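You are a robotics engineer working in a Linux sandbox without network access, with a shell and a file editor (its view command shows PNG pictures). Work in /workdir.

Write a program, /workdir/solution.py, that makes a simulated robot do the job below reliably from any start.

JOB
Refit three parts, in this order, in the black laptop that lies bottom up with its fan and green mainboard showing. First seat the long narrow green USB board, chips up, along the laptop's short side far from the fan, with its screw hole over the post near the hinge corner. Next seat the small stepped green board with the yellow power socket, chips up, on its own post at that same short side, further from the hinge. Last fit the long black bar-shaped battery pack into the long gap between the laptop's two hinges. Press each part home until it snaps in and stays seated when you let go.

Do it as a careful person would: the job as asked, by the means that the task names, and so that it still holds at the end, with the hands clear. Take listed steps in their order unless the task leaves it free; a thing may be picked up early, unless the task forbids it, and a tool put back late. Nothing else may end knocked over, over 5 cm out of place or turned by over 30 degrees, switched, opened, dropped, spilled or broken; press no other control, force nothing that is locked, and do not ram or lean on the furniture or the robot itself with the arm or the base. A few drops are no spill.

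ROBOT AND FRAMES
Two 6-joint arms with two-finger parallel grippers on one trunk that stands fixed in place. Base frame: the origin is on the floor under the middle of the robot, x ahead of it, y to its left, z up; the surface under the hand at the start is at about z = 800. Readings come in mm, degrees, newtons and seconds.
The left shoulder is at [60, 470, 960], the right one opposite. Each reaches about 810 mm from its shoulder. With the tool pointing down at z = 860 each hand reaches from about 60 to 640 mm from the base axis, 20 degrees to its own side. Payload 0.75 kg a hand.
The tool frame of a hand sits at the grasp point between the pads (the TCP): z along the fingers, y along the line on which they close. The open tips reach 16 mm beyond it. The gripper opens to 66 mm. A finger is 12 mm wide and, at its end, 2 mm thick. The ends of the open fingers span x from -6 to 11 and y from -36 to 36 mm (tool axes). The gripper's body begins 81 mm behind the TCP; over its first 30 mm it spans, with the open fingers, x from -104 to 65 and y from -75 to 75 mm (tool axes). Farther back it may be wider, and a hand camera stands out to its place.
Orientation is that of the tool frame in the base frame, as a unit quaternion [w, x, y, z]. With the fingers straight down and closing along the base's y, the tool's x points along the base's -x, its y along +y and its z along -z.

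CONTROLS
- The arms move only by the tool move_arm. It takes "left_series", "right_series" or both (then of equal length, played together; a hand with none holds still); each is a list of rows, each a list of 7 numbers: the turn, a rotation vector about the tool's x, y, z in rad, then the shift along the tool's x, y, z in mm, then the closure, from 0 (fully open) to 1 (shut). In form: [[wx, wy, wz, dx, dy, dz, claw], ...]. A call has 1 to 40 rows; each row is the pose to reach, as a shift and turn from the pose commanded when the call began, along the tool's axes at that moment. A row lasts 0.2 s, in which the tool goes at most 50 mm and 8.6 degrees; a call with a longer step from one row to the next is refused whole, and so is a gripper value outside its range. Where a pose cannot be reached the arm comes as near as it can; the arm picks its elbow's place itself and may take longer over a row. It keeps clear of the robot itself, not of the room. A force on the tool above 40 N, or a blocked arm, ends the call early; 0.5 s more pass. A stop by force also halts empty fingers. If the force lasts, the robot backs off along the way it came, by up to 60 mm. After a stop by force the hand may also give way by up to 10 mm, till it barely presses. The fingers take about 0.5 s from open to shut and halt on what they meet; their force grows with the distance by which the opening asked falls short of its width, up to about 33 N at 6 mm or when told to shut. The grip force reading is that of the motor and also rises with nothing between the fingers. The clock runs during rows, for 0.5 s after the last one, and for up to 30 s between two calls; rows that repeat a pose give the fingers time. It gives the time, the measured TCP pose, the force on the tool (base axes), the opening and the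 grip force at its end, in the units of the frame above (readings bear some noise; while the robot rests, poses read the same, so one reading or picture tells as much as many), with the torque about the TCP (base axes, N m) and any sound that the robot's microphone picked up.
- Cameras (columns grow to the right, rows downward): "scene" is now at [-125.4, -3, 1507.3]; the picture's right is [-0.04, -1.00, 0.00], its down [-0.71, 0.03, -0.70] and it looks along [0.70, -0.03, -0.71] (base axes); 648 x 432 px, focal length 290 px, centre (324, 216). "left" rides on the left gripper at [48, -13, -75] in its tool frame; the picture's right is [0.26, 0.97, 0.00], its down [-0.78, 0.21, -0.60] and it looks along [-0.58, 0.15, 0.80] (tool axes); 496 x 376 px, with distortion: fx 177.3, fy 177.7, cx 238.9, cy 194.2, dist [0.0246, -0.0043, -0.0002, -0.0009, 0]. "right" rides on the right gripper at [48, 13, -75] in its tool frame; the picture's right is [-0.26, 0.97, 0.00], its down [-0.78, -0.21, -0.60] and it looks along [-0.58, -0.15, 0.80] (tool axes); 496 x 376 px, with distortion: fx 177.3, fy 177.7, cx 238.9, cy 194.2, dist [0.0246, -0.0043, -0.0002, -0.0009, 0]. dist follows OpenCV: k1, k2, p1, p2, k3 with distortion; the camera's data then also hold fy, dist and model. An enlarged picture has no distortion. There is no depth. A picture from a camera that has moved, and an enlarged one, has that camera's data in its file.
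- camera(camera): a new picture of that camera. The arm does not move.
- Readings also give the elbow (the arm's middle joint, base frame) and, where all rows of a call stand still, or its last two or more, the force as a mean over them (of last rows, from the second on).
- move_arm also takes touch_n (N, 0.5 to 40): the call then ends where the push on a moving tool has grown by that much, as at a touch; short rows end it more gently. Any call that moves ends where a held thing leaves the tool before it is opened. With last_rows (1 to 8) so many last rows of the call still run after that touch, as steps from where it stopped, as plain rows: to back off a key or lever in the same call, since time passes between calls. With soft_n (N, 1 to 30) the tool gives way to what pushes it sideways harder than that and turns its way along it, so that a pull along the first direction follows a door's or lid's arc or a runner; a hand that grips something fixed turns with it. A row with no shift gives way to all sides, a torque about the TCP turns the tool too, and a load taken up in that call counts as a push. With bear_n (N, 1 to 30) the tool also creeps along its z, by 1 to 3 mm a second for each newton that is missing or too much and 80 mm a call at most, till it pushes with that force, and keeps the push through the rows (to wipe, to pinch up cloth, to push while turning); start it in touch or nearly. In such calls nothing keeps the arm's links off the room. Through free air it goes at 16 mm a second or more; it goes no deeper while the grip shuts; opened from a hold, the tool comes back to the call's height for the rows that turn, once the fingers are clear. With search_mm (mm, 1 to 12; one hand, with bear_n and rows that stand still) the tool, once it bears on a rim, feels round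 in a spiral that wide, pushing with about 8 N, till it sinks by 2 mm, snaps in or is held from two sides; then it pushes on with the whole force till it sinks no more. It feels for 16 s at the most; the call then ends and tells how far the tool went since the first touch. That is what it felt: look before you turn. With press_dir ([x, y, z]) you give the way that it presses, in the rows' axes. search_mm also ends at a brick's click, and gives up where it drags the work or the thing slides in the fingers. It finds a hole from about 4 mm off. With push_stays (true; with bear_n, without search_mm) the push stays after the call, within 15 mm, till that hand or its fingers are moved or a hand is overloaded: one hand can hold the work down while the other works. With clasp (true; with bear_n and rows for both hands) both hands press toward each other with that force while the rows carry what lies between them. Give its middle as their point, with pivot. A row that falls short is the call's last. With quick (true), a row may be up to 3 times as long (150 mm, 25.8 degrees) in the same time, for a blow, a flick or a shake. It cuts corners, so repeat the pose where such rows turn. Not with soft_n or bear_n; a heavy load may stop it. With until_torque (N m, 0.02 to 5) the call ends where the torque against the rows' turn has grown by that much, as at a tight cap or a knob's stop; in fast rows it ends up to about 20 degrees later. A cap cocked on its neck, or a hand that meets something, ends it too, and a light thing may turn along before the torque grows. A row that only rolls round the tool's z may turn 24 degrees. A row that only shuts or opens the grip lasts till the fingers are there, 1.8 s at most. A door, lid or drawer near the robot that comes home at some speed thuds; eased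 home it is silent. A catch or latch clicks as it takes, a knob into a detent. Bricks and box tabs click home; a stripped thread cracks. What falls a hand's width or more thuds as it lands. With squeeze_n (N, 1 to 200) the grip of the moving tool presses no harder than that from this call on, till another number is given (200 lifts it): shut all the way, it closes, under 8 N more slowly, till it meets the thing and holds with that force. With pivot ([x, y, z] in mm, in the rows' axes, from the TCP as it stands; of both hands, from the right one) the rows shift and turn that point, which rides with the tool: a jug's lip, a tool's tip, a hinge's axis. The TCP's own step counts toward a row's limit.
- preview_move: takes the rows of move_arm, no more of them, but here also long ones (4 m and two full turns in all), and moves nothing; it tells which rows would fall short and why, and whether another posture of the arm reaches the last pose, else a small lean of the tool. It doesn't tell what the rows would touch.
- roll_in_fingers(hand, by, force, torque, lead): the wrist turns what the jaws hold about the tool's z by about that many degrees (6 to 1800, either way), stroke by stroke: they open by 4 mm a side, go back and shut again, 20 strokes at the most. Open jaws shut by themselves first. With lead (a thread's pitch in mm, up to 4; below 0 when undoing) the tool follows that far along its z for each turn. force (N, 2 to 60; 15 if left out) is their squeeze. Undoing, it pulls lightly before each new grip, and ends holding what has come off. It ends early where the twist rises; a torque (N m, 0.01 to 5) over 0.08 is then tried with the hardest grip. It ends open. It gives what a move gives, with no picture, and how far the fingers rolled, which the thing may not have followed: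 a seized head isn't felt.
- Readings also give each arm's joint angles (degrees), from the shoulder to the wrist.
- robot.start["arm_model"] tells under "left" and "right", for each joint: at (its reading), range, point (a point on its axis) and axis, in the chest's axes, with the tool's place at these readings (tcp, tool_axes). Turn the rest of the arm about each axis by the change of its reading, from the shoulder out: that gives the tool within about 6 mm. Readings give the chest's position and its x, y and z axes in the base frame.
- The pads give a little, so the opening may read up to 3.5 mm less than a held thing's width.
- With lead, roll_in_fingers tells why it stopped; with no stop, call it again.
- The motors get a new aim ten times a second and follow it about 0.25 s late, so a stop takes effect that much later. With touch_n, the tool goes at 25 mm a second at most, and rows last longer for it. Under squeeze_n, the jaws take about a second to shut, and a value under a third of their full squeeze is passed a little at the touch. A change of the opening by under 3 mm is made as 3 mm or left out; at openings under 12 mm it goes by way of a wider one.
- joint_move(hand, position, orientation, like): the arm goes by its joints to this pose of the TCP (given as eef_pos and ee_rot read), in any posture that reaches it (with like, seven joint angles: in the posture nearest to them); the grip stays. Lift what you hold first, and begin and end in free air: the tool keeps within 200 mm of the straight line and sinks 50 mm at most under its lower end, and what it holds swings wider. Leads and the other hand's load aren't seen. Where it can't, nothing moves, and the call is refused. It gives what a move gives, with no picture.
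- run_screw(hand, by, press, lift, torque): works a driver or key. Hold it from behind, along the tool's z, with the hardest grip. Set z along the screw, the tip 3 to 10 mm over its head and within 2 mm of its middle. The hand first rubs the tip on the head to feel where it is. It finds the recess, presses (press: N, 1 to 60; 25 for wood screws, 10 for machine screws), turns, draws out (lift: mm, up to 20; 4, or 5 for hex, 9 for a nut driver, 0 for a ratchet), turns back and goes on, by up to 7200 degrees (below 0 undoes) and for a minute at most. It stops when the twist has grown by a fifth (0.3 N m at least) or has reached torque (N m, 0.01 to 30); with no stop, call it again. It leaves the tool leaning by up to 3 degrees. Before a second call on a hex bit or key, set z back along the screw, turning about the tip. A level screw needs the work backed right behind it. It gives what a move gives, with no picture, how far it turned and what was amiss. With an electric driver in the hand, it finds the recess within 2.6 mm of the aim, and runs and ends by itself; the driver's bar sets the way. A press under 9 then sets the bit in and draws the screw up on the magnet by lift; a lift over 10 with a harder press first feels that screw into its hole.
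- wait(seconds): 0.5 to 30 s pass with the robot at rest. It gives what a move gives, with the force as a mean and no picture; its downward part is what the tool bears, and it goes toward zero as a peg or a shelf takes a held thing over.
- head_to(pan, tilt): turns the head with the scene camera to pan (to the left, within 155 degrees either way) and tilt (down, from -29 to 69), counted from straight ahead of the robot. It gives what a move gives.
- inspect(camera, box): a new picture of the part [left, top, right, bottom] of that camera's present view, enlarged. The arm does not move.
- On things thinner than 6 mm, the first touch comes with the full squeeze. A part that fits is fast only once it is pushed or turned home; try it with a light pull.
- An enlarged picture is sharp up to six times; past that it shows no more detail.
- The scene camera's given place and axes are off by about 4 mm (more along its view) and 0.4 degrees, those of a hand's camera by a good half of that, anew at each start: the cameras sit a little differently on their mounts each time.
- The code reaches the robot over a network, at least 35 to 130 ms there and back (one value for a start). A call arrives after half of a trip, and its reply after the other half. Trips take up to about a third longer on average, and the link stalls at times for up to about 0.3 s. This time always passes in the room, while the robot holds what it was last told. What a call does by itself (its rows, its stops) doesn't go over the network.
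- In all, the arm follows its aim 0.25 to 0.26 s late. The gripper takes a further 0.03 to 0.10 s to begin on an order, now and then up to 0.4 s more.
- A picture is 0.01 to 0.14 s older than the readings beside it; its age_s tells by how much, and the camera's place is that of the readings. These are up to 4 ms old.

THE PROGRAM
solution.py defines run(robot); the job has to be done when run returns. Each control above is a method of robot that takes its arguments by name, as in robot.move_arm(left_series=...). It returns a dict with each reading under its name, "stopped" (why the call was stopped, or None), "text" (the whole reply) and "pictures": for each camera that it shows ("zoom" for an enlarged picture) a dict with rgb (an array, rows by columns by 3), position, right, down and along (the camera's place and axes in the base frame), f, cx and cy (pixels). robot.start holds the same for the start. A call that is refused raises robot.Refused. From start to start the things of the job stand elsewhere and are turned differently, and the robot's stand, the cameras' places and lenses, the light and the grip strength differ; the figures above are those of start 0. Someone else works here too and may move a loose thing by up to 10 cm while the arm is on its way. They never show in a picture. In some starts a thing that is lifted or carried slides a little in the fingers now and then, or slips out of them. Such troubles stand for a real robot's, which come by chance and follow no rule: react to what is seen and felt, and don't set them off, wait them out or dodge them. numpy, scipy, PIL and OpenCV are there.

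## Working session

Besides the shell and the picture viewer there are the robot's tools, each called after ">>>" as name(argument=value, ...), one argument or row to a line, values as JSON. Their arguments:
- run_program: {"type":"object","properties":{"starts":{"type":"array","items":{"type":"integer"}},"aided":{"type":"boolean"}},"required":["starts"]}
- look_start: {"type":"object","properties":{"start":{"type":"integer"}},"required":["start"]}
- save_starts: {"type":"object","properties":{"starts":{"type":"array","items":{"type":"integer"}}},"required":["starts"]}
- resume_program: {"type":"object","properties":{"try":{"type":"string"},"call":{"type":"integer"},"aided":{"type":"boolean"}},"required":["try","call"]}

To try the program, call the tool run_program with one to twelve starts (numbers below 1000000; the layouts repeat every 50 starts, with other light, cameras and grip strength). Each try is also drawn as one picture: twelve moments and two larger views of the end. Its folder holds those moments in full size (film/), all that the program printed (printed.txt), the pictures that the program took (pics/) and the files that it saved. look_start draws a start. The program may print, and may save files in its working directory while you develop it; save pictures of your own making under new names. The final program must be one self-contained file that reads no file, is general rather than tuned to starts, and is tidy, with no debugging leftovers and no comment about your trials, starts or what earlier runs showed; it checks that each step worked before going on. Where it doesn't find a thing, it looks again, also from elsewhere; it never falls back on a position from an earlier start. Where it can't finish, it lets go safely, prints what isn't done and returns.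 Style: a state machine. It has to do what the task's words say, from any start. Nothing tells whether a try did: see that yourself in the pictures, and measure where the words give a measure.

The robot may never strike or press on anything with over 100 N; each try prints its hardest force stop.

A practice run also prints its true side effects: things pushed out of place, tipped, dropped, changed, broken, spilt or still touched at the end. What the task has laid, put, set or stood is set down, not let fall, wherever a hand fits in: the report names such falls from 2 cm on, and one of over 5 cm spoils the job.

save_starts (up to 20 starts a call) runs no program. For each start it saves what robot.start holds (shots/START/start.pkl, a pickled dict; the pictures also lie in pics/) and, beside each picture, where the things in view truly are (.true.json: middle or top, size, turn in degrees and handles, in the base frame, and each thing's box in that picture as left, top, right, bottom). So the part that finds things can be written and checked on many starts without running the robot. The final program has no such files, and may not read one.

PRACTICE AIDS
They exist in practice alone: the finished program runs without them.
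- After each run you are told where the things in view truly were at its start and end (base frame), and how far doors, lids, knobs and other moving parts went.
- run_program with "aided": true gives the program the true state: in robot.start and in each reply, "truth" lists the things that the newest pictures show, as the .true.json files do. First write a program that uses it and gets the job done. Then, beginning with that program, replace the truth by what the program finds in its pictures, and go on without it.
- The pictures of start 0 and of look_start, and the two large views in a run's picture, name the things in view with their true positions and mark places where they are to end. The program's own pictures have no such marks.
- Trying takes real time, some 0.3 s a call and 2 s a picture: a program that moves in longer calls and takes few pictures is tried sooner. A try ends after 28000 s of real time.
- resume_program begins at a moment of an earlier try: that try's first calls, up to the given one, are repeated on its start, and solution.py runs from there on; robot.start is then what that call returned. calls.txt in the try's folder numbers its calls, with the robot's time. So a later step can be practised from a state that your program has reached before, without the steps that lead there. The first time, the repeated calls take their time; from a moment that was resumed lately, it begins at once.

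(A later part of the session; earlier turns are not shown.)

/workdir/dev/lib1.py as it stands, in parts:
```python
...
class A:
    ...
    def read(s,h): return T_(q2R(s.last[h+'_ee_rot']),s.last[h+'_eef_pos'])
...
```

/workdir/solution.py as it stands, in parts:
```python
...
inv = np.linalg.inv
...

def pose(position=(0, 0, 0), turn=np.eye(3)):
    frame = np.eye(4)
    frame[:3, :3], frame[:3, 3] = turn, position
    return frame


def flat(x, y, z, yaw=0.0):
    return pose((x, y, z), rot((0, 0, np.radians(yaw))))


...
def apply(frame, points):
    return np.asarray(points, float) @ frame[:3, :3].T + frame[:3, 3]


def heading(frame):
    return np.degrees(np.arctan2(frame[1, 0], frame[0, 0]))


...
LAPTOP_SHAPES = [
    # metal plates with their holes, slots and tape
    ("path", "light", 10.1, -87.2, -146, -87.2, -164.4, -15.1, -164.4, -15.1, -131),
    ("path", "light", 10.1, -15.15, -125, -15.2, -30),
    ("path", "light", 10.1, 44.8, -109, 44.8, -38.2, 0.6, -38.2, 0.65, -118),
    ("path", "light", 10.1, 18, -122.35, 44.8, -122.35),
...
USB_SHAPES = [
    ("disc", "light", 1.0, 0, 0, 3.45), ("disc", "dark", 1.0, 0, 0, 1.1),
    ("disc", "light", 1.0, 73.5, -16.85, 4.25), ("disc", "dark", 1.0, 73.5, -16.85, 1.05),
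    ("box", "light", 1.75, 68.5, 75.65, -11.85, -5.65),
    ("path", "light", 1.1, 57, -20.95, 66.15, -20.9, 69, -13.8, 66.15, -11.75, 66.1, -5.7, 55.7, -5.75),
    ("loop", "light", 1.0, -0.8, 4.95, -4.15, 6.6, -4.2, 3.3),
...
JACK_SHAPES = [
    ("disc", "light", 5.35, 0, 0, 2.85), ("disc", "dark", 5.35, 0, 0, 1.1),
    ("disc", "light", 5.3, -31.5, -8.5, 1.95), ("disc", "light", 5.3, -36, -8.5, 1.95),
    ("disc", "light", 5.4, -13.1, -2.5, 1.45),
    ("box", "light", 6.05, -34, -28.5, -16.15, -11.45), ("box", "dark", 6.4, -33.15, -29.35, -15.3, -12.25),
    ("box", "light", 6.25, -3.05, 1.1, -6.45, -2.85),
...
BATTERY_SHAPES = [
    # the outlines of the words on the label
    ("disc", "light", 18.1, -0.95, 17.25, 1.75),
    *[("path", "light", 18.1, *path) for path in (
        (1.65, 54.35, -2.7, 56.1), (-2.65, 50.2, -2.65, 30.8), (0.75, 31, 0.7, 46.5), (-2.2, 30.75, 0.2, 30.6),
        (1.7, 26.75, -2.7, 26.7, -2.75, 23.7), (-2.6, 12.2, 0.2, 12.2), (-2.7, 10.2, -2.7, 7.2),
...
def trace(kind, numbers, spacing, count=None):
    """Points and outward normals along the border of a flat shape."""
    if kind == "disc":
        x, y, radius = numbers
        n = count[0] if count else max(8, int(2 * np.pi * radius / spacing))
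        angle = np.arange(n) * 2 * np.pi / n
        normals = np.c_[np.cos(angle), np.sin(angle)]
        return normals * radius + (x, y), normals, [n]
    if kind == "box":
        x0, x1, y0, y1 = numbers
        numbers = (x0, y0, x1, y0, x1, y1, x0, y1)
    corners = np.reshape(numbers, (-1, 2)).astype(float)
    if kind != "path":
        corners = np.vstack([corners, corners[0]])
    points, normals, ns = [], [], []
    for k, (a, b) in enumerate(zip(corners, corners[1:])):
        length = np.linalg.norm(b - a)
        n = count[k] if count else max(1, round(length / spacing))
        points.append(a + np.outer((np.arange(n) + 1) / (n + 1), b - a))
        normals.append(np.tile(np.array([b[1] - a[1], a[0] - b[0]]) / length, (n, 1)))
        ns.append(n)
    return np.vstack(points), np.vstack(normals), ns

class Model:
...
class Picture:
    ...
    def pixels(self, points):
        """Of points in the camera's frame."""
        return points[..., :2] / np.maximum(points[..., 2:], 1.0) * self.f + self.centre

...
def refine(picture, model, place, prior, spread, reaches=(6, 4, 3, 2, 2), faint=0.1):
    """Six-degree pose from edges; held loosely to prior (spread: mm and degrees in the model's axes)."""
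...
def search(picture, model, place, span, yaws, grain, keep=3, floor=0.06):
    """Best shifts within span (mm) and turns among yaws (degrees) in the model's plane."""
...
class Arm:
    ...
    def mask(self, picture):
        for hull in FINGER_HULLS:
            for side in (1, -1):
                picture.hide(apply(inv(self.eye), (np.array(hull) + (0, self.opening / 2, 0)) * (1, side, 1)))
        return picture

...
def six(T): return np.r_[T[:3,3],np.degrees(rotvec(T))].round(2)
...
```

View /workdir/pics/m.png

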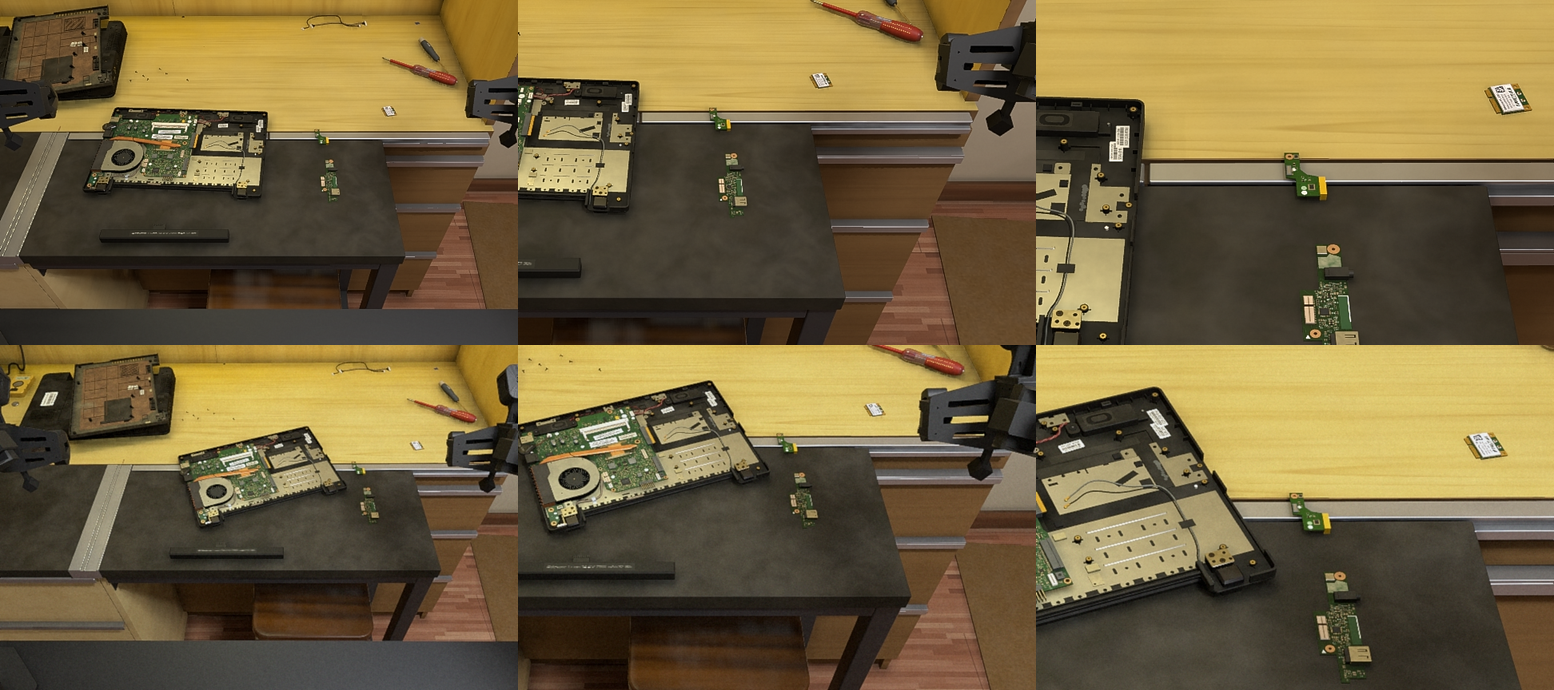

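```bash
cd /workdir && cat > dev/t20.py <<'E'
import sys,pickle,time; sys.path[:0]=['dev','.']
from solution import *
OFF={'opened laptop':(0,0,0),'usb board':(-23,9,0),'power jack board':(17.5,10,0),'laptop battery pack':(-8.5,0,0)}
SH={'opened laptop':LAPTOP_SHAPES,'usb board':USB_SHAPES,'power jack board':JACK_SHAPES,'laptop battery pack':BATTERY_SHAPES}
def true(d,n):
    t=d['truth'][n]; return flat(*t['centre'][:2],800,t['yaw']+90)@pose(OFF[n])
STARTS=[0,1,2,3,4,6,7,8,9,10,11,12]
if __name__=='__main__':
  for n,view,sp,grain,step,span,cen in (('opened laptop','over',8,3.,4,250,(520,80)),('usb board','r',3,1.5,5,250,(480,-170)),('power jack board','r',2,1.5,10,250,(480,-170)),('laptop battery pack','l',3,1.5,4,250,(450,170))):
    m=Model(SH[n],sp); fine=Model(SH[n],sp/3); print(n,len(m.points))
    for s in STARTS:
        d=pickle.load(open(f'runs/017_start{s}/scene.pkl','rb')); P=Picture(d[view]); W=true(d,n); t=time.time()
        c=search(P,m,inv(P.camera)@flat(*cen,800),span,range(0,360,step),grain,keep=3); t=time.time()-t
        Q=Picture(d[n]); o=''
        for sc,p in c:
            e=inv(W)@P.camera@p; o+=' | %.2f %4.0f %4.0f'%(sc,np.hypot(*(apply(e,m.centre)-m.centre)[:2]),heading(e))
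        p=inv(Q.camera)@P.camera@c[0][1]; f=refine(Q,fine,p,p,(5,5,1,.3,.3,5))
        print(s,'%.1fs'%t,o,' close %.2f'%f.share,six(inv(W)@Q.camera@f.place))
E
python3 dev/t20.py
```

```text
opened laptop 576
0 0.4s  | 0.33    2    1 | 0.15   14   -7 | 0.15   13    9  close 0.95 [ 1.27  0.8   1.53  0.1  -0.17 -0.25]
1 0.4s  | 0.31    5    1 | 0.14   40    5 | 0.14   17   -7  close 0.93 [ 2.67  1.14  4.47  0.02 -0.3  -0.05]
2 0.4s  | 0.32    6   -1 | 0.17    9    7 | 0.15   20   -9  close 0.96 [-2.14  3.65  3.54  0.26 -0.14  0.06]
3 0.4s  | 0.31    5   -1 | 0.14   21    7 | 0.14   10   -9  close 0.95 [-1.4  -6.    0.42 -0.3  -0.05  0.2 ]
4 0.4s  | 0.30    7   -0 | 0.15   21   -8 | 0.14   13    8  close 0.93 [-4.71  5.   -1.88  0.24  0.14  0.41]
6 0.4s  | 0.33   10    0 | 0.16    8   -8 | 0.15   23    8  close 0.95 [-8.02 -6.14  1.76 -0.34  0.11 -0.54]
7 0.4s  | 0.33    2   -1 | 0.16   12    7 | 0.15   18   -9  close 0.94 [ 2.25  1.23 -2.21  0.19  0.13 -0.19]
8 0.4s  | 0.28    9   -2 | 0.15   38    2 | 0.14   18   -2  close 0.73 [ 7.57 -4.19  2.84 -0.12 -1.07 -0.71]
9 0.4s  | 0.30   12    2 | 0.14   19   10 | 0.14   30    6  close 0.94 [ 4.99 -6.26  2.46 -0.38 -0.46  0.35]
10 0.4s  | 0.33   17    1 | 0.16   23   -7 | 0.15   21    9  close 0.95 [-11.24   7.22  -4.68   0.14   0.7   -0.03]
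11 0.4s  | 0.31   11   -0 | 0.14    3   -0 | 0.12   29   -0  close 0.91 [ 0.63 -8.52  1.79 -0.62 -0.06 -0.4 ]
12 0.4s  | 0.33    6    0 | 0.16   16    0 | 0.15   14    8  close 0.94 [-2.28  3.61 -2.69 -0.    0.26  0.01]
usb board 210
0 0.5s  | 0.46    1    0 | 0.24   10    0 | 0.19    8    0  close 0.83 [ 1.49  0.43  0.29  0.07 -0.19 -0.1 ]
1 0.5s  | 0.49    5    0 | 0.25   14    0 | 0.21    2    0  close 0.84 [ 4.06  0.6   0.84 -0.06 -0.49 -0.27]
2 0.5s  | 0.52    3   -0 | 0.26    9   -0 | 0.22    9   -0  close 0.87 [-0.08  2.9   0.16  0.05 -0.28  0.01]
3 0.5s  | 0.50    7    0 | 0.25   10    0 | 0.22    8    0  close 0.86 [-1.31 -6.04  0.29 -0.1  -0.19 -0.26]
4 0.5s  | 0.48    8   -0 | 0.25    5   -0 | 0.21   15   -0  close 0.84 [-7.16  4.16 -0.32  0.07  0.27 -0.07]
6 0.5s  | 0.50    9   -0 | 0.25    9   -0 | 0.21   15   -0  close 0.85 [-5.52 -7.98  0.47 -0.13 -0.21 -0.4 ]
7 0.5s  | 0.48    2    0 | 0.25    7    0 | 0.22    7    0  close 0.84 [ 0.01  1.73 -0.55  0.08  0.34 -0.15]
8 0.5s  | 0.47    9   -0 | 0.24   15   -0 | 0.22    6   -0  close 0.84 [ 5.73 -5.26  1.26 -0.12 -0.86 -0.22]
9 0.5s  | 0.45   12    0 | 0.23   16    0 | 0.21    8    0  close 0.82 [ 7.33 -8.32  0.64 -0.09 -0.5   0.08]
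10 0.5s  | 0.52   16   -0 | 0.26    9   -0 | 0.22   22   -0  close 0.88 [-14.01   4.16  -1.17   0.04   0.74  -0.04]
11 0.5s  | 0.43   11    0 | 0.22   16    0 | 0.18    9    0  close 0.79 [ 5.41 -8.59  0.56 -0.15 -0.38 -0.33]
12 0.5s  | 0.44    6   -0 | 0.24    7   -0 | 0.19   10   -0  close 0.83 [-3.75  3.43 -0.26  0.03  0.31 -0.01]
power jack board 153
0 0.3s  | 0.36    2    0 | 0.22    4    0 | 0.22  268  170  close 0.83 [ 2.15  0.89  0.25 -0.   -0.14  0.  ]
1 0.3s  | 0.35    5    0 | 0.20  112  170 | 0.20    2    0  close 0.79 [ 5.98  0.52  0.39  0.04 -0.2  -0.33]
2 0.3s  | 0.41    4   -0 | 0.21  119  170 | 0.21    7   -0  close 0.89 [-0.33  3.79  0.44  0.01 -0.21  0.17]
3 0.3s  | 0.39    6    0 | 0.21  118  170 | 0.20   10    0  close 0.86 [-0.64 -5.93  0.21 -0.04 -0.1  -0.14]
4 0.3s  | 0.35   11   -0 | 0.20  122  170 | 0.20   11  -30  close 0.78 [-8.39  4.95  0.   -0.01 -0.01  0.05]
6 0.3s  | 0.37   10   -0 | 0.22   14   -0 | 0.20  123  170  close 0.86 [-4.69 -8.23  0.27 -0.04 -0.15 -0.33]
7 0.3s  | 0.36    3    0 | 0.24    8    0 | 0.21  116  170  close 0.83 [-1.23  2.37 -0.19 -0.01  0.05 -0.05]
8 0.3s  | 0.39   10   -0 | 0.22    5   -0 | 0.21  258  180  close 0.87 [ 9.28 -5.51  0.82 -0.03 -0.33  0.1 ]
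9 0.3s  | 0.34   12    0 | 0.22    7    0 | 0.20  336 -100  close 0.83 [ 9.41 -7.46  0.3  -0.04 -0.16  0.16]
10 0.3s  | 0.38   20   -0 | 0.21  132  170 | 0.20   26   -0  close 0.86 [-17.8    5.22  -0.55  -0.08   0.26   0.04]
11 0.3s  | 0.33   10    0 | 0.21    8    0 | 0.20   15  -30  close 0.80 [ 6.01 -8.92  0.27 -0.08 -0.12 -0.27]
12 0.3s  | 0.37    6   -0 | 0.26   12   -0 | 0.26  131  180  close 0.85 [-4.96  4.5  -0.14 -0.09  0.07  0.08]
laptop battery pack 65
0 0.3s  | 0.43    3    0 | 0.33   13  180 | 0.32    9    0  close 0.88 [ 2.78  0.67  0.27  0.1  -0.01 -0.12]
1 0.2s  | 0.35    7    0 | 0.30    8  180 | 0.29   15  180  close 0.83 [ 5.8   3.02  0.25  0.11 -0.03 -0.1 ]
2 0.2s  | 0.39    4   -0 | 0.32   12  180 | 0.31   11   -0  close 0.88 [ 0.79  3.78  0.26  0.17 -0.02  0.03]
3 0.2s  | 0.41    6    0 | 0.33   21  180 | 0.30    2    0  close 0.91 [-0.66 -5.56  0.08 -0.13  0.02 -0.15]
4 0.2s  | 0.37    5   -0 | 0.30   10   -0 | 0.29   19  180  close 0.89 [-5.21  2.86  0.06  0.01 -0.01 -0.15]
6 0.2s  | 0.41    8   -0 | 0.32   22  180 | 0.29   17  180  close 0.89 [-4.23 -6.58  0.06 -0.15  0.03 -0.14]
7 0.2s  | 0.42    3    0 | 0.33   13  180 | 0.30  241   88  close 0.89 [ 2.33  0.3   0.1   0.04 -0.02 -0.29]
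8 0.2s  | 0.37    8   -0 | 0.29   17  180 | 0.27    9  180  close 0.80 [ 7.31 -0.27  0.17  0.13 -0.02 -0.22]
9 0.2s  | 0.39    9    0 | 0.30  263   92 | 0.28   23  180  close 0.86 [ 4.82 -7.53  0.08 -0.07  0.01  0.28]
10 0.2s  | 0.44   13   -0 | 0.32   25  180 | 0.31  241  116  close 0.90 [-12.7    2.35  -0.14  -0.22   0.05  -0.09]
11 0.2s  | 0.36    8    0 | 0.28   19  180 | 0.26  289  108  close 0.84 [ 4.81 -6.83  0.03 -0.11 -0.   -0.12]
12 0.2s  | 0.39    3   -0 | 0.31   18  180 | 0.29   15  180  close 0.88 [-2.88  1.85  0.02 -0.07 -0.01 -0.09]
```

```bash
cd /workdir && mkdir -p old && cp -r src old/src1 && cat > src/a_head.py <<'E'
"""Refits the USB board, the power socket board and the battery pack in the opened laptop.

The head camera finds the things. The hand cameras then measure part and laptop in one picture, by fitting drawings of
their edges, so that the arms' own errors drop out. A part counts as done when it was heard to snap in and is seen in
its seat with the hand off it. Lengths are in mm; a frame is a 4 x 4 matrix.
"""
import re

import cv2
import numpy as np
from scipy.spatial.transform import Rotation

TABLE = 800.0
inv = np.linalg.inv


class Trouble(Exception):
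    """A step did not do what it should."""


# ---------------------------------------------------------------- frames

def rot(vector):
    return Rotation.from_rotvec(vector).as_matrix()


def rotvec(frame):
    return Rotation.from_matrix(frame[:3, :3]).as_rotvec()


def pose(position=(0, 0, 0), turn=np.eye(3)):
    frame = np.eye(4)
    frame[:3, :3], frame[:3, 3] = turn, position
    return frame


def flat(x, y, z, yaw=0.0):
    return pose((x, y, z), rot((0, 0, np.radians(yaw))))


def up(height):
    return pose((0, 0, height))


def tilt(about_x, about_y):
    return pose(turn=rot(np.radians((about_x, 0, 0))) @ rot(np.radians((0, about_y, 0))))


def apply(frame, points):
    return np.asarray(points, float) @ frame[:3, :3].T + frame[:3, 3]


def heading(frame):
    return np.degrees(np.arctan2(frame[1, 0], frame[0, 0]))


def angle(frame):
    return np.degrees(np.linalg.norm(rotvec(frame)))


def blend(start, end, share):
    turn = start[:3, :3] @ rot(share * rotvec(inv(start) @ end))
    return pose(start[:3, 3] + share * (end[:3, 3] - start[:3, 3]), turn)


def corners(x0, x1, y0, y1, z0, z1):
    return np.array([(x, y, z) for x in (x0, x1) for y in (y0, y1) for z in (z0, z1)], float)
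E
python3 - <<'E'
s=open('src/b_shapes.py').read().lstrip('\n')
s='''

# ---------------------------------------------------------------- drawings
# A shape is (kind, tone against its surroundings, height, numbers). Paths run anticlockwise round what has that tone.
# Laptop: origin under its middle, x away from the hinges, y toward the fan. The parts' axes are those of the laptop
# once they are seated; the origin lies under a board's screw hole and under the middle of the battery's bar.

'''+s
open('src/b_shapes.py','w').write(s)
E
cat > src/c_vision.py <<'E'


# ---------------------------------------------------------------- seeing

TONES = {"light": (0, 1), "dark": (0, -1), "green": (1, 1), "warm": (2, 1)}


def trace(kind, numbers, spacing):
    """Points and outward normals along the border of a flat shape."""
    if kind == "disc":
        x, y, radius = numbers
        turns = np.linspace(0, 2 * np.pi, max(8, int(2 * np.pi * radius / spacing)), endpoint=False)
        normals = np.c_[np.cos(turns), np.sin(turns)]
        return normals * radius + (x, y), normals
    if kind == "box":
        x0, x1, y0, y1 = numbers
        numbers = (x0, y0, x1, y0, x1, y1, x0, y1)
    knots = np.reshape(numbers, (-1, 2)).astype(float)
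    if kind != "path":
        knots = np.vstack([knots, knots[0]])
    points, normals = [], []
    for a, b in zip(knots, knots[1:]):
        length = np.linalg.norm(b - a)
        count = max(1, round(length / spacing))
        points.append(a + np.outer((np.arange(count) + 1) / (count + 1), b - a))
        normals.append(np.tile(np.array([b[1] - a[1], a[0] - b[0]]) / length, (count, 1)))
    return np.vstack(points), np.vstack(normals)


class Model:
    """A drawing as points on its edges."""

    def __init__(self, shapes, spacing):
        rows = np.array([(*point, z, *normal, 0, *TONES[tone]) for kind, tone, z, *numbers in shapes
                         for point, normal in zip(*trace(kind, numbers, spacing))])
        self.points, self.normals = rows[:, :3], rows[:, 3:6]
        self.tangents = np.cross((0, 0, 1), self.normals)
        self.channel, self.sign = rows[:, 6].astype(int), rows[:, 7]
        self.centre = self.points.mean(axis=0)
        self.radius = np.linalg.norm(self.points - self.centre, axis=1).max()


class Fingers:
    """The outline of the open fingertips as the hand's camera sees it, in tool axes."""

    def __init__(self, opening):
        y = opening / 2
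        lines = np.array([[(9.97, y + 6.92, 4), (7.5, y + 1.89, 16)], [(7.5, y, 16), (-2.5, y, 16)],
                          [(-2.5, y, 16), (-9.26, y + 1.8, -4)]])
        lines = np.vstack([lines, lines[:, ::-1] * (1, -1, 1)])
        share = np.linspace(0.05, 0.95, 24)[:, None]
        self.points = np.vstack([a + share * (b - a) for a, b in lines])
        self.tangents = np.repeat([(b - a) / np.linalg.norm(b - a) for a, b in lines], len(share), axis=0)
        self.channel, self.sign = np.zeros(len(self.points), int), -np.ones(len(self.points))
        self.centre = self.points.mean(axis=0)


def camera_frame(data):
    axes = np.transpose([data["right"], data["down"], data["along"]])
    return pose(data["position"], Rotation.from_matrix(axes).as_matrix())


class Picture:
    """An enlarged picture as planes of brightness, greenness and warmth, with a mask of what may be used."""

    def __init__(self, data):
        self.camera = camera_frame(data)
        self.f, self.centre = data["f"], np.array([data["cx"], data["cy"]]) - 0.5
        red, green, blue = cv2.split(cv2.GaussianBlur(data["rgb"].astype(np.float32), (0, 0), 0.6))
        grey = 0.3 * red + 0.55 * green + 0.15 * blue + 15
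        self.planes = cv2.merge([grey, 2.5 * (green - red), red - blue])
        self.mask = np.zeros(grey.shape, np.uint8)
        self.mask[3:-3, 3:-3] = 1

    def pixels(self, points):
        """Of points in the camera's frame."""
        return points[..., :2] / np.maximum(points[..., 2:], 1.0) * self.f + self.centre

    def hide(self, points):
        """Mask the hull of points in the base frame."""
        pixels = np.clip(self.pixels(apply(inv(self.camera), points)), -2e4, 2e4)
        cv2.fillConvexPoly(self.mask, cv2.convexHull(pixels.astype(np.int32)), 0)

    def shows(self, pixels):
        u, v = np.round(pixels).astype(int).T
        rows, columns = self.mask.shape
        return self.mask[np.clip(v, 0, rows - 1), np.clip(u, 0, columns - 1)] > 0


def edges(picture, model, place, reach):
    """Look across each visible edge of the model, at place in the camera's frame, for the picture's edge."""
    points = apply(place, model.points)
    pixels = picture.pixels(points)
    seen = np.flatnonzero(picture.shows(pixels) & (points[:, 2] > 20))
    if len(seen) < 0.12 * len(points):
        return None
    points, pixels = points[seen], pixels[seen]
    along = picture.pixels(points + 0.1 * model.tangents[seen] @ place[:3, :3].T) - pixels
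    along /= np.linalg.norm(along, axis=1)[:, None]
    across = np.c_[-along[:, 1], along[:, 0]]
    steps = np.arange(-reach - 2, reach + 2.01, 0.5)
    profile = 0
    for shift in (-0.8, 0, 0.8):
        grid = ((pixels + shift * along)[:, None] + steps[:, None] * across[:, None]).astype(np.float32)
        profile += cv2.remap(picture.planes, grid, None, cv2.INTER_LINEAR, borderMode=cv2.BORDER_REPLICATE)
    index = np.arange(len(seen))
    profile = profile[index, :, model.channel[seen]] / profile[..., 0].mean(axis=1, keepdims=True)
    slope = (profile[:, :-4] + profile[:, 1:-3] - profile[:, 3:-1] - profile[:, 4:]) / 2 * model.sign[seen, None]
    steps = steps[3:-3]
    left, middle, right = slope[:, :-2], slope[:, 1:-1], slope[:, 2:]
    peaks = (middle >= left) & (middle > right) & (middle > 0)
    merit = peaks * np.sqrt(np.abs(middle)) * np.exp(-(steps / reach) ** 2)
    best = merit.argmax(axis=1)
    a, b, c = left[index, best], middle[index, best], right[index, best]
    offset = steps[best] + 0.25 * np.clip((c - a) / np.maximum(2 * b - a - c, 1e-6), -1, 1)
    return seen, pixels + offset[:, None] * across, across, b * peaks[index, best]


def refine(picture, model, place, spread, prior=None, reaches=(6, 4, 3, 2, 2)):
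    """Fit a model's place to the picture's edges; gives the share of its visible edges that match, and the place.

    spread (three mm, three degrees, in the model's axes) tells how far it is likely to be from prior.
    """
    stiffness = 1 / np.r_[spread[:3], np.radians(spread[3:])] ** 2
    pivot, view = pose(model.centre), inv(picture.camera)
    prior, place = view @ (place if prior is None else prior), view @ place
    for reach in reaches:
        found = edges(picture, model, place, reach)
        if found is None:
            return 0.0, picture.camera @ place
        seen, targets, across, strength = found
        trust = strength ** 2 / (strength ** 2 + 0.01)
        for scale in (reach / 2, reach / 3, reach / 4):
            points = apply(place, model.points[seen])
            miss = ((targets - picture.pixels(points)) * across).sum(axis=1)
            pull = np.c_[across, -(across * points[:, :2]).sum(axis=1) / points[:, 2]] * picture.f / points[:, 2:]
            pull = pull @ place[:3, :3]
            jacobian = np.c_[pull, np.cross(model.points[seen] - model.centre, pull)]
            weight = trust / (1 + (miss / scale) ** 2) ** 2 / (2 * scale) ** 2
            back = inv(place @ pivot) @ prior @ pivot
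            step = np.linalg.solve(jacobian.T * weight @ jacobian + np.diag(stiffness),
                                   jacobian.T @ (weight * miss) + stiffness * np.r_[back[:3, 3], rotvec(back)])
            place = place @ pivot @ pose(step[:3], rot(step[3:])) @ inv(pivot)
    return np.mean(trust * (np.abs(miss) < 1.0)), picture.camera @ place


def edge_directions(picture, plane, half, grain):
    """Unit gradients of the picture as it would look laid flat on a plane (in the camera's frame)."""
    grid = np.array([[grain, 0, -half * grain], [0, grain, -half * grain], [0, 0, 0], [0, 0, 1]])
    lens = np.array([[picture.f, 0, picture.centre[0]], [0, picture.f, picture.centre[1]], [0, 0, 1]])
    warp, size = lens @ (plane @ grid)[:3], (2 * half + 1,) * 2
    smooth = cv2.GaussianBlur(picture.planes, (0, 0), max(0.3, 0.45 * grain * picture.f / max(plane[2, 3], 60)))
    top = cv2.warpPerspective(smooth, warp, size, flags=cv2.INTER_LINEAR | cv2.WARP_INVERSE_MAP,
                              borderMode=cv2.BORDER_REPLICATE)
    column, row = np.meshgrid(*[np.arange(size[0])] * 2)
    valid = cv2.warpPerspective(picture.mask, warp, size, flags=cv2.WARP_INVERSE_MAP)
    valid = cv2.erode(valid * (warp[2, 0] * column + warp[2, 1] * row + warp[2, 2] > 20), None)
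    level = 8 * cv2.blur(top[..., 0], (5, 5))[..., None]
    dx, dy = cv2.Sobel(top, cv2.CV_32F, 1, 0) / level, cv2.Sobel(top, cv2.CV_32F, 0, 1) / level
    scale = valid[..., None] / np.sqrt(dx * dx + dy * dy + 0.06 ** 2)
    return dx * scale, dy * scale


def search(picture, model, place, span, turn, grain, keep=3):
    """The likeliest places within span (mm) and turn (degrees) of a place, in its plane."""
    plane = place @ pose(model.centre)
    reach = int(span / grain)
    half = reach + int(1.2 * model.radius / grain) + 4
    dx, dy = edge_directions(picture, inv(picture.camera) @ plane, half, grain)
    eye = (inv(plane) @ picture.camera)[:3, 3]
    matches, results = {}, []
    for yaw in np.linspace(-turn, turn, 2 * int(np.radians(turn) * model.radius / grain / 2.5 + 1) + 1):
        turned = flat(0, 0, 0, yaw)
        points, normals = apply(turned, model.points - model.centre), apply(turned, model.normals)
        points = eye + (points - eye) * eye[2] / (eye[2] - points[:, 2:])
        cells = np.clip(np.round(points[:, :2] / grain).astype(int) + half - reach, 0, 2 * (half - reach))
        sectors = np.round(np.arctan2(normals[:, 1], normals[:, 0]) * 8 / np.pi + 8 * (model.sign > 0)) % 16
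        total = np.zeros((2 * reach + 1,) * 2, np.float32)
        for (u, v), key in zip(cells, zip(sectors * np.pi / 8, model.channel)):
            if key not in matches:
                match = np.maximum(dx[..., key[1]] * np.cos(key[0]) + dy[..., key[1]] * np.sin(key[0]), 0) ** 3
                match = match.astype(np.float32) + cv2.dilate(match.astype(np.float32), None)
                matches[key] = match - 0.7 * cv2.blur(match, (15, 15))
            total += matches[key][v:v + 2 * reach + 1, u:u + 2 * reach + 1]
        for _ in range(keep):
            _, score, _, (u, v) = cv2.minMaxLoc(total)
            results.append((score, (u - reach) * grain, (v - reach) * grain, yaw))
            cv2.circle(total, (u, v), 4, -1e6, -1)
    best = []
    for _, x, y, yaw in sorted(results, reverse=True):
        if len(best) < keep and all(np.hypot(x - a, y - b) > 4 * grain or 20 < abs(yaw - c) < 340 for a, b, c in best):
            best.append((x, y, yaw))
    return [plane @ flat(x, y, 0, yaw) @ pose(-model.centre) for x, y, yaw in best]
E
cat > src/d_arm.py <<'E'


# ---------------------------------------------------------------- the robot

class Link:
    """The robot's controls, with a record of the snaps and pops that its microphone has heard."""

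    def __init__(self, robot):
        self.robot, self.start, self.sounds = robot, robot.start, []

    def __call__(self, control, **arguments):
        try:
            reply = getattr(self.robot, control)(**arguments)
        except self.robot.Refused as refusal:
            raise Trouble(f"{control} was refused: {refusal}")
        self.sounds += re.findall("snap|pop", str(reply.get("heard")))
        return reply

    def enlarge(self, name, camera, point, zoom):
        """An enlarged picture round a point, from the named camera that now has the given frame."""
        lens = self.start["pictures"][name]
        size = np.array(lens["rgb"].shape[1::-1])
        x, y, z = apply(inv(camera), point)
        half = size / zoom / 2
        middle = np.clip(np.array([x, y]) / max(z, 1) * lens["f"] + (lens["cx"], lens["cy"]), half, size - half)
        box = [int(edge) for edge in (*(middle - half), *(middle + half))]
        return Picture(self("inspect", camera=name, box=box)["pictures"]["zoom"])


TOE = np.array([-2.5, 0, 16])
FINGER_HULLS = (
    np.vstack([corners(-3.3, 8.3, -0.7, 2.6, 16.5, 16.5), corners(-21, 19, 3, 25, -35, -35)]),
    corners(-21, 22, 2, 29, -62, -31), corners(-30, 10, 2, 33, -85, -50))


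def hand(toe, yaw, lean, roll=0):
    """A tool pose that leans, fingers first, toward yaw, with the camera in front and the tips' low corner at toe."""
    return flat(*toe, yaw) @ tilt(roll, -lean) @ tilt(180, 0) @ pose(-TOE)


class Arm:
    """One arm: its kinematics, moves that lead the joints by their friction, and the hand's camera."""

    JOINTS = [0, 1, 3, 4, 5, 6]
    FRICTION = np.radians([0.12, 1.25, 0.4, 0.15, 0.2, 0.1])
    TREMOR = np.radians([0.08, 0.2, 0.25, 0.25, 0.2, 0.25])
    STIFFNESS = 1000 * np.array([100, 230, 230, 70, 80, 20])
    WEIGHTS = np.array([1, 1, 1, 200, 200, 200.0])

    def __init__(self, link, side):
        self.link, self.side = link, side
        model, chest = link.start["arm_model"][side], np.array(link.start["chest position"])
        self.zero, self.limits = np.radians(model["at"])[self.JOINTS], np.radians(model["range"])[self.JOINTS]
        self.pivots = np.array(model["point"])[self.JOINTS] + chest
        self.axes = np.array(model["axis"])[self.JOINTS]
        self.axes /= np.linalg.norm(self.axes, axis=1)[:, None]
        self.home = pose(model["tcp"] + chest, Rotation.from_matrix(np.transpose(model["tool_axes"])).as_matrix())
        self.note(link.start)
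        self.aim, self.closure = self.joints.copy(), 0.0
        self.band = np.c_[np.zeros(6), self.FRICTION]
        self.doubt = np.array([np.diag([0.02, 0.25 * friction]) ** 2 for friction in self.FRICTION])
        self.eye = inv(self.pose) @ camera_frame(link.start["pictures"][side])

    def forward(self, joints):
        """The tool's pose and its Jacobian."""
        frame, pivots, axes = np.eye(4), [], []
        for pivot, axis, turn in zip(self.pivots, self.axes, rot(self.axes * (joints - self.zero)[:, None])):
            pivots.append(apply(frame, pivot))
            axes.append(frame[:3, :3] @ axis)
            frame = frame @ pose(pivot - turn @ pivot, turn)
        frame = frame @ self.home
        return frame, np.vstack([np.cross(axes, frame[:3, 3] - np.array(pivots)).T, np.transpose(axes)])

    def solve(self, target, joints, rounds=40):
        """Joint angles for a tool pose near the given ones, or None."""
        for _ in range(rounds):
            frame, jacobian = self.forward(joints)
            miss = np.r_[target[:3, 3] - frame[:3, 3], rotvec(target @ inv(frame))] * self.WEIGHTS
            if np.abs(miss).max() < 0.01:
                return joints
            jacobian *= self.WEIGHTS[:, None]
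            step = np.linalg.solve(jacobian.T @ jacobian + np.eye(6) * (1 + 0.05 * miss @ miss), jacobian.T @ miss)
            joints = np.clip(joints + step, *self.limits.T)
        return None

    def posture(self, target):
        """Elbow-up joint angles for a tool pose, or None."""
        x, y = target[:2, 3] - self.pivots[1, :2]
        waist = np.arctan2(y, x) * self.axes[0, 2]
        for roll in (0, -2.2, 2.2):
            joints = self.solve(target, np.array([waist, 0.6, 1.3, 0, 1.1, roll]), 80)
            if joints is not None and joints[4] > 0:
                return joints
        return None

    def bend(self, target):
        """The elbow's bend in degrees at a tool pose; 0 where it is out of reach."""
        joints = self.posture(target)
        return 0.0 if joints is None else np.degrees(joints[2])

    def note(self, reply):
        self.opening = reply[self.side + "_grip_width"]
        self.force = np.array(reply.get(self.side + "_mean force", reply[self.side + "_wrist_force"]))
        joints = np.radians(reply[self.side + "_joint angles"])[self.JOINTS]
        frame, jacobian = self.forward(joints)
        self.joints = joints + np.linalg.pinv(jacobian[:3]) @ (reply[self.side + "_eef_pos"] - frame[:3, 3])
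        self.pose = self.forward(self.joints)[0]

    def send(self, aims, rest=2):
        """Command a series of joint angles."""
        poses = [self.forward(self.aim)[0]]
        for aim in aims:
            last, target = poses[-1], self.forward(aim)[0]
            step = inv(last) @ target
            count = int(max(np.linalg.norm(step[:3, 3]) / 45, angle(step) / 8)) + 1
            poses += [blend(last, target, (k + 1) / count) for k in range(count)]
        poses += poses[-1:] * rest
        for first in range(0, len(poses) - 1, 40):
            steps = [inv(poses[first]) @ target for target in poses[first + 1:first + 41]]
            rows = [[*rotvec(step).tolist(), *step[:3, 3].tolist(), float(self.closure)] for step in steps]
            reply = self.link("move_arm", **{self.side + "_series": rows})
            self.note(reply)
            if reply["stopped"]:
                self.aim = self.joints.copy()
                self.doubt[:, 0, 0] += (0.5 * self.FRICTION) ** 2
                raise Trouble(f"the {self.side} arm was stopped: {reply['stopped']}")
        self.aim = aims[-1]

    def follow(self, path):
        """Lead the joints along a series of angles, each by its friction band."""
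        before, turned, way, aims = self.joints, self.joints, np.zeros(6), []
        for joints in path:
            moving = np.abs(joints - turned) > self.TREMOR / 4
            way, turned = np.where(moving, np.sign(joints - turned), way), np.where(moving, joints, turned)
            aims.append(joints + self.band[:, 0] + way * self.band[:, 1])
        self.send(aims)
        self.learn(self.joints - before, way)

    def learn(self, travel, way):
        """Update each joint's band (middle, half width) from how far it trails its command."""
        self.doubt[:, 0, 0] += (0.05 * np.abs(travel).max()) ** 2 + (self.TREMOR / 3) ** 2
        for k, (band, doubt) in enumerate(zip(self.band, self.doubt)):
            row = np.array([1, way[k]])
            surprise = self.aim[k] - self.joints[k] - row @ band
            if way[k] and (abs(travel[k]) > 0.001 or surprise * way[k] > 0):
                gain = doubt @ row / (row @ doubt @ row + self.TREMOR[k] ** 2)
                band += gain * surprise
                doubt -= np.outer(gain, row @ doubt)
        self.band[:, 1] = np.clip(self.band[:, 1], 0.4 * self.FRICTION, 2 * self.FRICTION)

    def move(self, target, step=25.0):
        """Go straight to a tool pose."""
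        change = inv(self.pose) @ target
        count = int(max(np.linalg.norm(change[:3, 3]) / step, angle(change) / min(7, step))) + 1
        path = [self.joints]
        for k in range(count):
            path.append(self.solve(blend(self.pose, target, (k + 1) / count), path[-1]))
            if path[-1] is None:
                raise Trouble("the way is out of reach")
        self.follow(path[1:])

    def swing(self, target):
        """Go through free air to a far or much turned tool pose."""
        goal = self.posture(target)
        if goal is None:
            raise Trouble("the place is out of reach")
        count = int(np.max(np.abs(goal - self.joints) / np.radians([4, 4, 4, 7, 7, 7]))) + 1
        self.follow(np.linspace(self.joints, goal, count + 1)[1:])

    def nudge(self, target):
        """A small step toward a tool pose that leaves alone the joints that would gain little."""
        weights = np.array([1, 1, 0.6, 50, 50, 50])
        jacobian = self.forward(self.joints)[1] * weights[:, None]
        miss = np.r_[target[:3, 3] - self.pose[:3, 3], rotvec(target @ inv(self.pose))] * weights
        options = []
        for choice in range(64):
            used = jacobian * [choice >> k & 1 for k in range(6)]
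            step = np.linalg.solve(used.T @ used + 100 * np.eye(6), used.T @ miss)
            options.append((np.sum((miss - used @ step) ** 2) + 0.25 * np.sum((used * self.TREMOR) ** 2), step))
        self.follow([self.joints + min(options, key=lambda option: option[0])[1]])

    def settle(self, target):
        """Go to a tool pose and correct until the readings agree with it."""
        for _ in range(6):
            miss = target[:3, 3] - self.pose[:3, 3]
            if np.hypot(*miss[:2]) < 0.7 and abs(miss[2]) < 2 and angle(inv(self.pose) @ target) < 0.8:
                break
            if np.linalg.norm(miss) > 5:
                self.move(target, step=10)
            else:
                self.nudge(target)

    def lean_on(self, aim, force):
        """Add to a command what makes the joints' springs give this force at the tool."""
        self.send([aim + self.forward(self.joints)[1][:3].T @ force / self.STIFFNESS], rest=3)

    def relax(self):
        """Take the load off the joints where they stand."""
        self.send([self.joints + self.band[:, 0]])

    def grip(self, opening):
        self.closure = 1 - opening / 66
        self.send([self.aim], rest=5)

    def look(self, point, zoom):
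        """An enlarged picture round a point, with the fingers masked."""
        picture = self.link.enlarge(self.side, self.pose @ self.eye, point, zoom)
        picture.camera = self.pose @ self.eye
        for hull in FINGER_HULLS:
            for side in (1, -1):
                picture.hide(apply(self.pose, (hull + (0, self.opening / 2, 0)) * (1, side, 1)))
        return picture

    def calibrate(self):
        """Measure where the camera sits relative to the open fingertips; tells whether they were clearly seen."""
        picture = self.link.enlarge(self.side, self.eye, (2.5, 0, 14), 2.2)
        picture.camera = self.eye
        share, tips = refine(picture, Fingers(self.opening), np.eye(4), (3, 3, 3, 0.1, 0.1, 0.1),
                             reaches=(24, 18, 12, 8, 5, 3, 2))
        if share > 0.7:
            self.eye = inv(tips) @ self.eye
        return share > 0.7
E
cat > src/e_job.py <<'E'


# ---------------------------------------------------------------- the things

class Thing:
    """Something that the cameras can recognise by its drawing."""

    SURE, LEAST = 0.6, 0.45

    def __init__(self, name, shapes, spacing):
        self.name, self.grain = name, 0.7 * spacing
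        self.model, self.sketch = Model(shapes, spacing), Model(shapes, 3 * spacing)

    def find(self, picture, guess, spread, prior=None, span=10, turn=8):
        """Its place in a hand's picture; the search widens only while the match is poor."""
        share, place = refine(picture, self.model, guess, spread, prior)
        for height in (0, 7, -7):
            if share > self.SURE:
                break
            toward = picture.camera[:3, 3] - apply(guess, self.model.centre)
            start = pose(toward * height / max(toward[2], 50)) @ guess
            for option in search(picture, self.sketch, start, span, turn, self.grain):
                fit = refine(picture, self.model, option, LOOSE, reaches=(10, 8, 6, 4, 3, 2, 2))
                share, place = max((share, place), fit, key=lambda entry: entry[0])
        if share < self.LEAST:
            raise Trouble(f"the {self.name} is not where it was")
        return place


class Part(Thing):
    """A thing to be fitted.

    seat is its frame in the laptop; hulls are boxes round it; toe and yaw tell where and how the fingers take it,
    opened so wide and then reading that width; spot is where a fingertip can press it; force is the hardest push.
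    """

    def __init__(self, name, shapes, spacing, side, seat, hulls, toe, yaw, leans, opening, width, spot, force):
        super().__init__(name, shapes, spacing)
        self.side, self.seat, self.hulls = side, seat, [corners(*hull) for hull in hulls]
        self.toe, self.yaw, self.leans, self.opening, self.width = toe, yaw, leans, opening, width
        self.spot, self.force = spot, force

    def misfit(self, error):
        """How far, sideways and upward, it is from its seat at this error."""
        shifts = apply(error, self.hulls[0]) - self.hulls[0]
        centre = shifts.mean(axis=0)
        return max(np.hypot(*centre[:2]), 0.6 * np.hypot(*shifts[:, :2].T).max()), centre[2]


LOOSE, KNOWN, LYING = (8, 8, 8, 5, 5, 5), (3, 3, 2, 1.5, 1.5, 3), (6, 6, 1.5, 0.4, 0.4, 6)
LAPTOP = Thing("laptop", LAPTOP_SHAPES, 2)
PARTS = [
    Part("USB board", USB_SHAPES, 1, "right", seat=flat(-78.15, -142.35, 12.7), hulls=[(-33, 80, -28, 9, 0, 5)],
         toe=(-9, -19.4, 2.2), yaw=0, leans=(35, 38, 41), opening=23, width=13, spot=(28, -10, 1), force=16),
    Part("power socket board", JACK_SHAPES, 0.7, "right", seat=flat(40.75, -143.85, 10.3),
         hulls=[(-40, 5, -25, 5, 0, 6)],
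         toe=(-29.5, -13.7, 1.8), yaw=0, leans=(35, 38, 41), opening=30, width=19.4, spot=(-22, -10, 5.3), force=16),
    Part("battery pack", BATTERY_SHAPES, 1, "left", seat=flat(-108, -0.3, 7.2),
         hulls=[(-10, 10, -114, 114, 0, 18), (0, 26, 1, 25, 4, 12)],
         toe=(0, -5, 8), yaw=-90, leans=(25, 30, 35), opening=36, width=18.5, spot=(0, 0, 18), force=28),
]
LAPTOP_SIZE, LAPTOP_FLOOR = np.array([118, 170]), 12


# ---------------------------------------------------------------- the job

class Job:
    """The state machine: each state does one step, checks it and returns the next state."""

    PARKS = {"left": (430, 380, 1040), "right": (430, -330, 1040)}
    VIEWS = ((480, -170), (450, 170), (500, 0), (650, -170), (650, 170))
    ATTEMPTS = 8

    def __init__(self, robot):
        self.link = Link(robot)
        self.arms = {side: Arm(self.link, side) for side in self.PARKS}
        self.todo = list(PARTS)
        self.surveyed = {}      # places by the head camera
        self.laptop = None      # places of the laptop and the present part by the working hand's camera
        self.place = None
        self.held = None        # the part in the tool's frame, while it is gripped
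        self.setbacks = 0

    @property
    def part(self):
        return self.todo[0]

    @property
    def arm(self):
        return self.arms[self.part.side]

    @property
    def seat(self):
        return self.laptop @ self.part.seat

    @property
    def snapped(self):
        return self.link.sounds[-1:] == ["snap"]

    def run(self):
        state = self.prepare
        while state:
            try:
                state = state()
            except Trouble as trouble:
                print(f"{state.__name__}: {trouble}")
                self.setbacks += 1
                state = None if state == self.finish else self.recover if self.setbacks < self.ATTEMPTS else self.finish
        print("Not done: " + ", ".join(part.name for part in self.todo) if self.todo else "All three parts are seated.")

    # ---- states

    def prepare(self):
        """Take both hands out of the head camera's way and measure their cameras."""
        for arm in self.arms.values():
            for lean in (55, 65, 45):
                self.park(arm, lean)
                if arm.calibrate():
                    break
        return self.survey

    def survey(self):
        """Find the laptop and the parts with the head camera."""
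        self.link("head_to", pan=0, tilt=50)
        camera = camera_frame(self.link("camera", camera="scene")["pictures"]["scene"])
        views = {}
        for thing in (LAPTOP, *self.todo):
            self.surveyed[thing] = self.spot(thing, camera, views)
            if self.surveyed[thing] is None and thing in (LAPTOP, self.part):
                raise Trouble(f"the {thing.name} is not in sight")
        self.laptop = self.surveyed[LAPTOP]
        return self.approach

    def approach(self):
        """Bring the hand over the part and find it with the hand's camera."""
        arm, part, guess = self.arm, self.part, self.surveyed[self.part]
        if guess is None:
            return self.recover
        self.choose_lean(guess)
        grasp = guess @ hand(part.toe, part.yaw, self.lean)
        arm.swing(up(110) @ grasp)
        arm.move(up(55) @ grasp)
        arm.grip(part.opening)
        self.place = part.find(arm.look(apply(guess, part.model.centre), 1.4), guess, LOOSE, span=45, turn=15)
        return self.grasp

    def grasp(self):
        """Lower the open fingers round the part and shut them."""
        arm, part = self.arm, self.part
        self.steer(self.sight_grasp, clear=8, tolerance=1.6, heights=(-1.0, 0.9))
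        arm.grip(0)
        if abs(arm.opening - part.width) > 2.6:
            raise Trouble(f"the fingers missed the {part.name}")
        self.sight_grasp()
        self.held = inv(arm.pose) @ self.place
        return self.carry

    def carry(self):
        """Lift the part just clear of the laptop and bring it over its seat."""
        arm, part = self.arm, self.part
        lift = max(part.seat[2, 3] + 26 - self.rest_height(self.place, self.laptop), 20)
        arm.move(up(lift) @ arm.pose, step=8)
        self.check_grip()
        now = arm.pose @ self.held
        over = flat(0, 0, 0, heading(self.seat) - heading(now)) @ now
        over[:3, 3] = (*self.seat[:2, 3], now[2, 3])
        arm.move(over @ inv(self.held), step=20)
        self.sight_seat(span=45)
        return self.land

    def land(self):
        """Lower the part on to its seat and press it home while it is held."""
        self.steer(self.sight_seat, clear=7, tolerance=0.9, heights=(-5, 2.0))
        self.push(self.part.force)
        return self.release

    def release(self):
        """Let go, rise and see how the part lies."""
        arm, part = self.arm, self.part
        self.place, self.held = arm.pose @ self.held, None
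        arm.grip(arm.opening + 7)
        arm.move(up(25) @ arm.pose, step=6)
        return self.inspect

    def inspect(self):
        """With the hand off the part, decide whether it is done, needs a press or has to be laid anew."""
        arm, part = self.arm, self.part
        arm.grip(part.opening + 10)
        across, height = self.sight_lying()
        if self.snapped and across < 3 and height < 2:
            return self.next_part
        if across < 2.5 and height < 4 and not self.pressed:
            return self.press
        raise Trouble(f"the {part.name} has not snapped in")

    def press(self):
        """Press the part home with the shut fingertips."""
        arm, part = self.arm, self.part
        self.pressed = True
        tip = hand(part.spot, part.yaw, self.lean)
        arm.settle(up(15) @ self.place @ tip)
        self.sight_lying()
        arm.grip(0)
        arm.settle(up(6) @ self.place @ tip)
        for height in (3, 0, -2):
            if arm.force[2] < 9 and not self.snapped:
                arm.nudge(up(height) @ self.place @ tip)
        self.push(part.force + 6)
        arm.move(up(25) @ arm.pose, step=6)
        return self.inspect

    def next_part(self):
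        arm = self.arm
        arm.move(up(60) @ arm.pose)
        self.todo.pop(0)
        self.link.sounds.clear()
        self.setbacks = 0
        if not self.todo:
            return self.finish
        if self.arm is not arm:
            self.park(arm)
            self.laptop = self.surveyed[LAPTOP]
        return self.approach

    def recover(self):
        """Get the hand free and look at everything anew."""
        arm = self.arm
        self.held = None
        if arm.pose[2, 3] < TABLE + 120:
            arm.grip(max(arm.opening + 7, self.part.opening))
            arm.move(up(40) @ arm.pose, step=8)
            arm.move(up(60) @ arm.pose)
        self.park(arm)
        return self.survey

    def finish(self):
        """Take the hands clear."""
        for arm in self.arms.values():
            if arm.pose[2, 3] < TABLE + 120:
                arm.move(up(60) @ arm.pose)
            self.park(arm)

    # ---- steps that the states share

    def park(self, arm, lean=55):
        arm.swing(flat(*self.PARKS[arm.side], 180) @ tilt(180, -lean))

    def rest_height(self, place, laptop):
        """How high over the table a part at this place lies."""
        inside = np.abs(apply(inv(laptop) @ place, self.part.model.centre)[:2]) < LAPTOP_SIZE
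        return LAPTOP_FLOOR if inside.all() else 0

    def spot(self, thing, camera, views):
        """A thing's place by the head camera, or None; views keeps the wide pictures that were taken."""
        whole = thing is LAPTOP
        for middle in sorted(self.VIEWS, key=lambda view: view != self.VIEWS[2 if whole else thing.side == "left"]):
            if middle not in views:
                views[middle] = self.link.enlarge("scene", camera, (*middle, TABLE), 2 if middle == self.VIEWS[2] else 3)
            for option in search(views[middle], thing.sketch, flat(*middle, TABLE), 280, 180, 3 if whole else 1.5):
                picture = self.link.enlarge("scene", camera, apply(option, thing.model.centre), 4 if whole else 6)
                share, place = refine(picture, thing.model, option, (5, 5, 1, 0.5, 0.5, 5))
                if share > 0.62:
                    height = 0 if whole else self.rest_height(place, self.surveyed[LAPTOP])
                    ray = apply(place, thing.model.centre) - camera[:3, 3]
                    centre = camera[:3, 3] + ray * (TABLE + height + thing.model.centre[2] - camera[2, 3]) / ray[2]
                    return flat(*centre, heading(place)) @ pose(-thing.model.centre)
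        return None

    def choose_lean(self, place):
        """Lean the hand no more than the reach to the part and to its seat asks for."""
        part, options = self.part, []
        self.pressed = False
        for lean in part.leans:
            grasp = hand(part.toe, part.yaw, lean)
            options.append((min(50, *(self.arm.bend(frame @ grasp) for frame in (place, self.seat))), -lean))
        self.lean = -max(options)[1]

    def check_grip(self):
        if self.arm.opening < self.part.width - 4:
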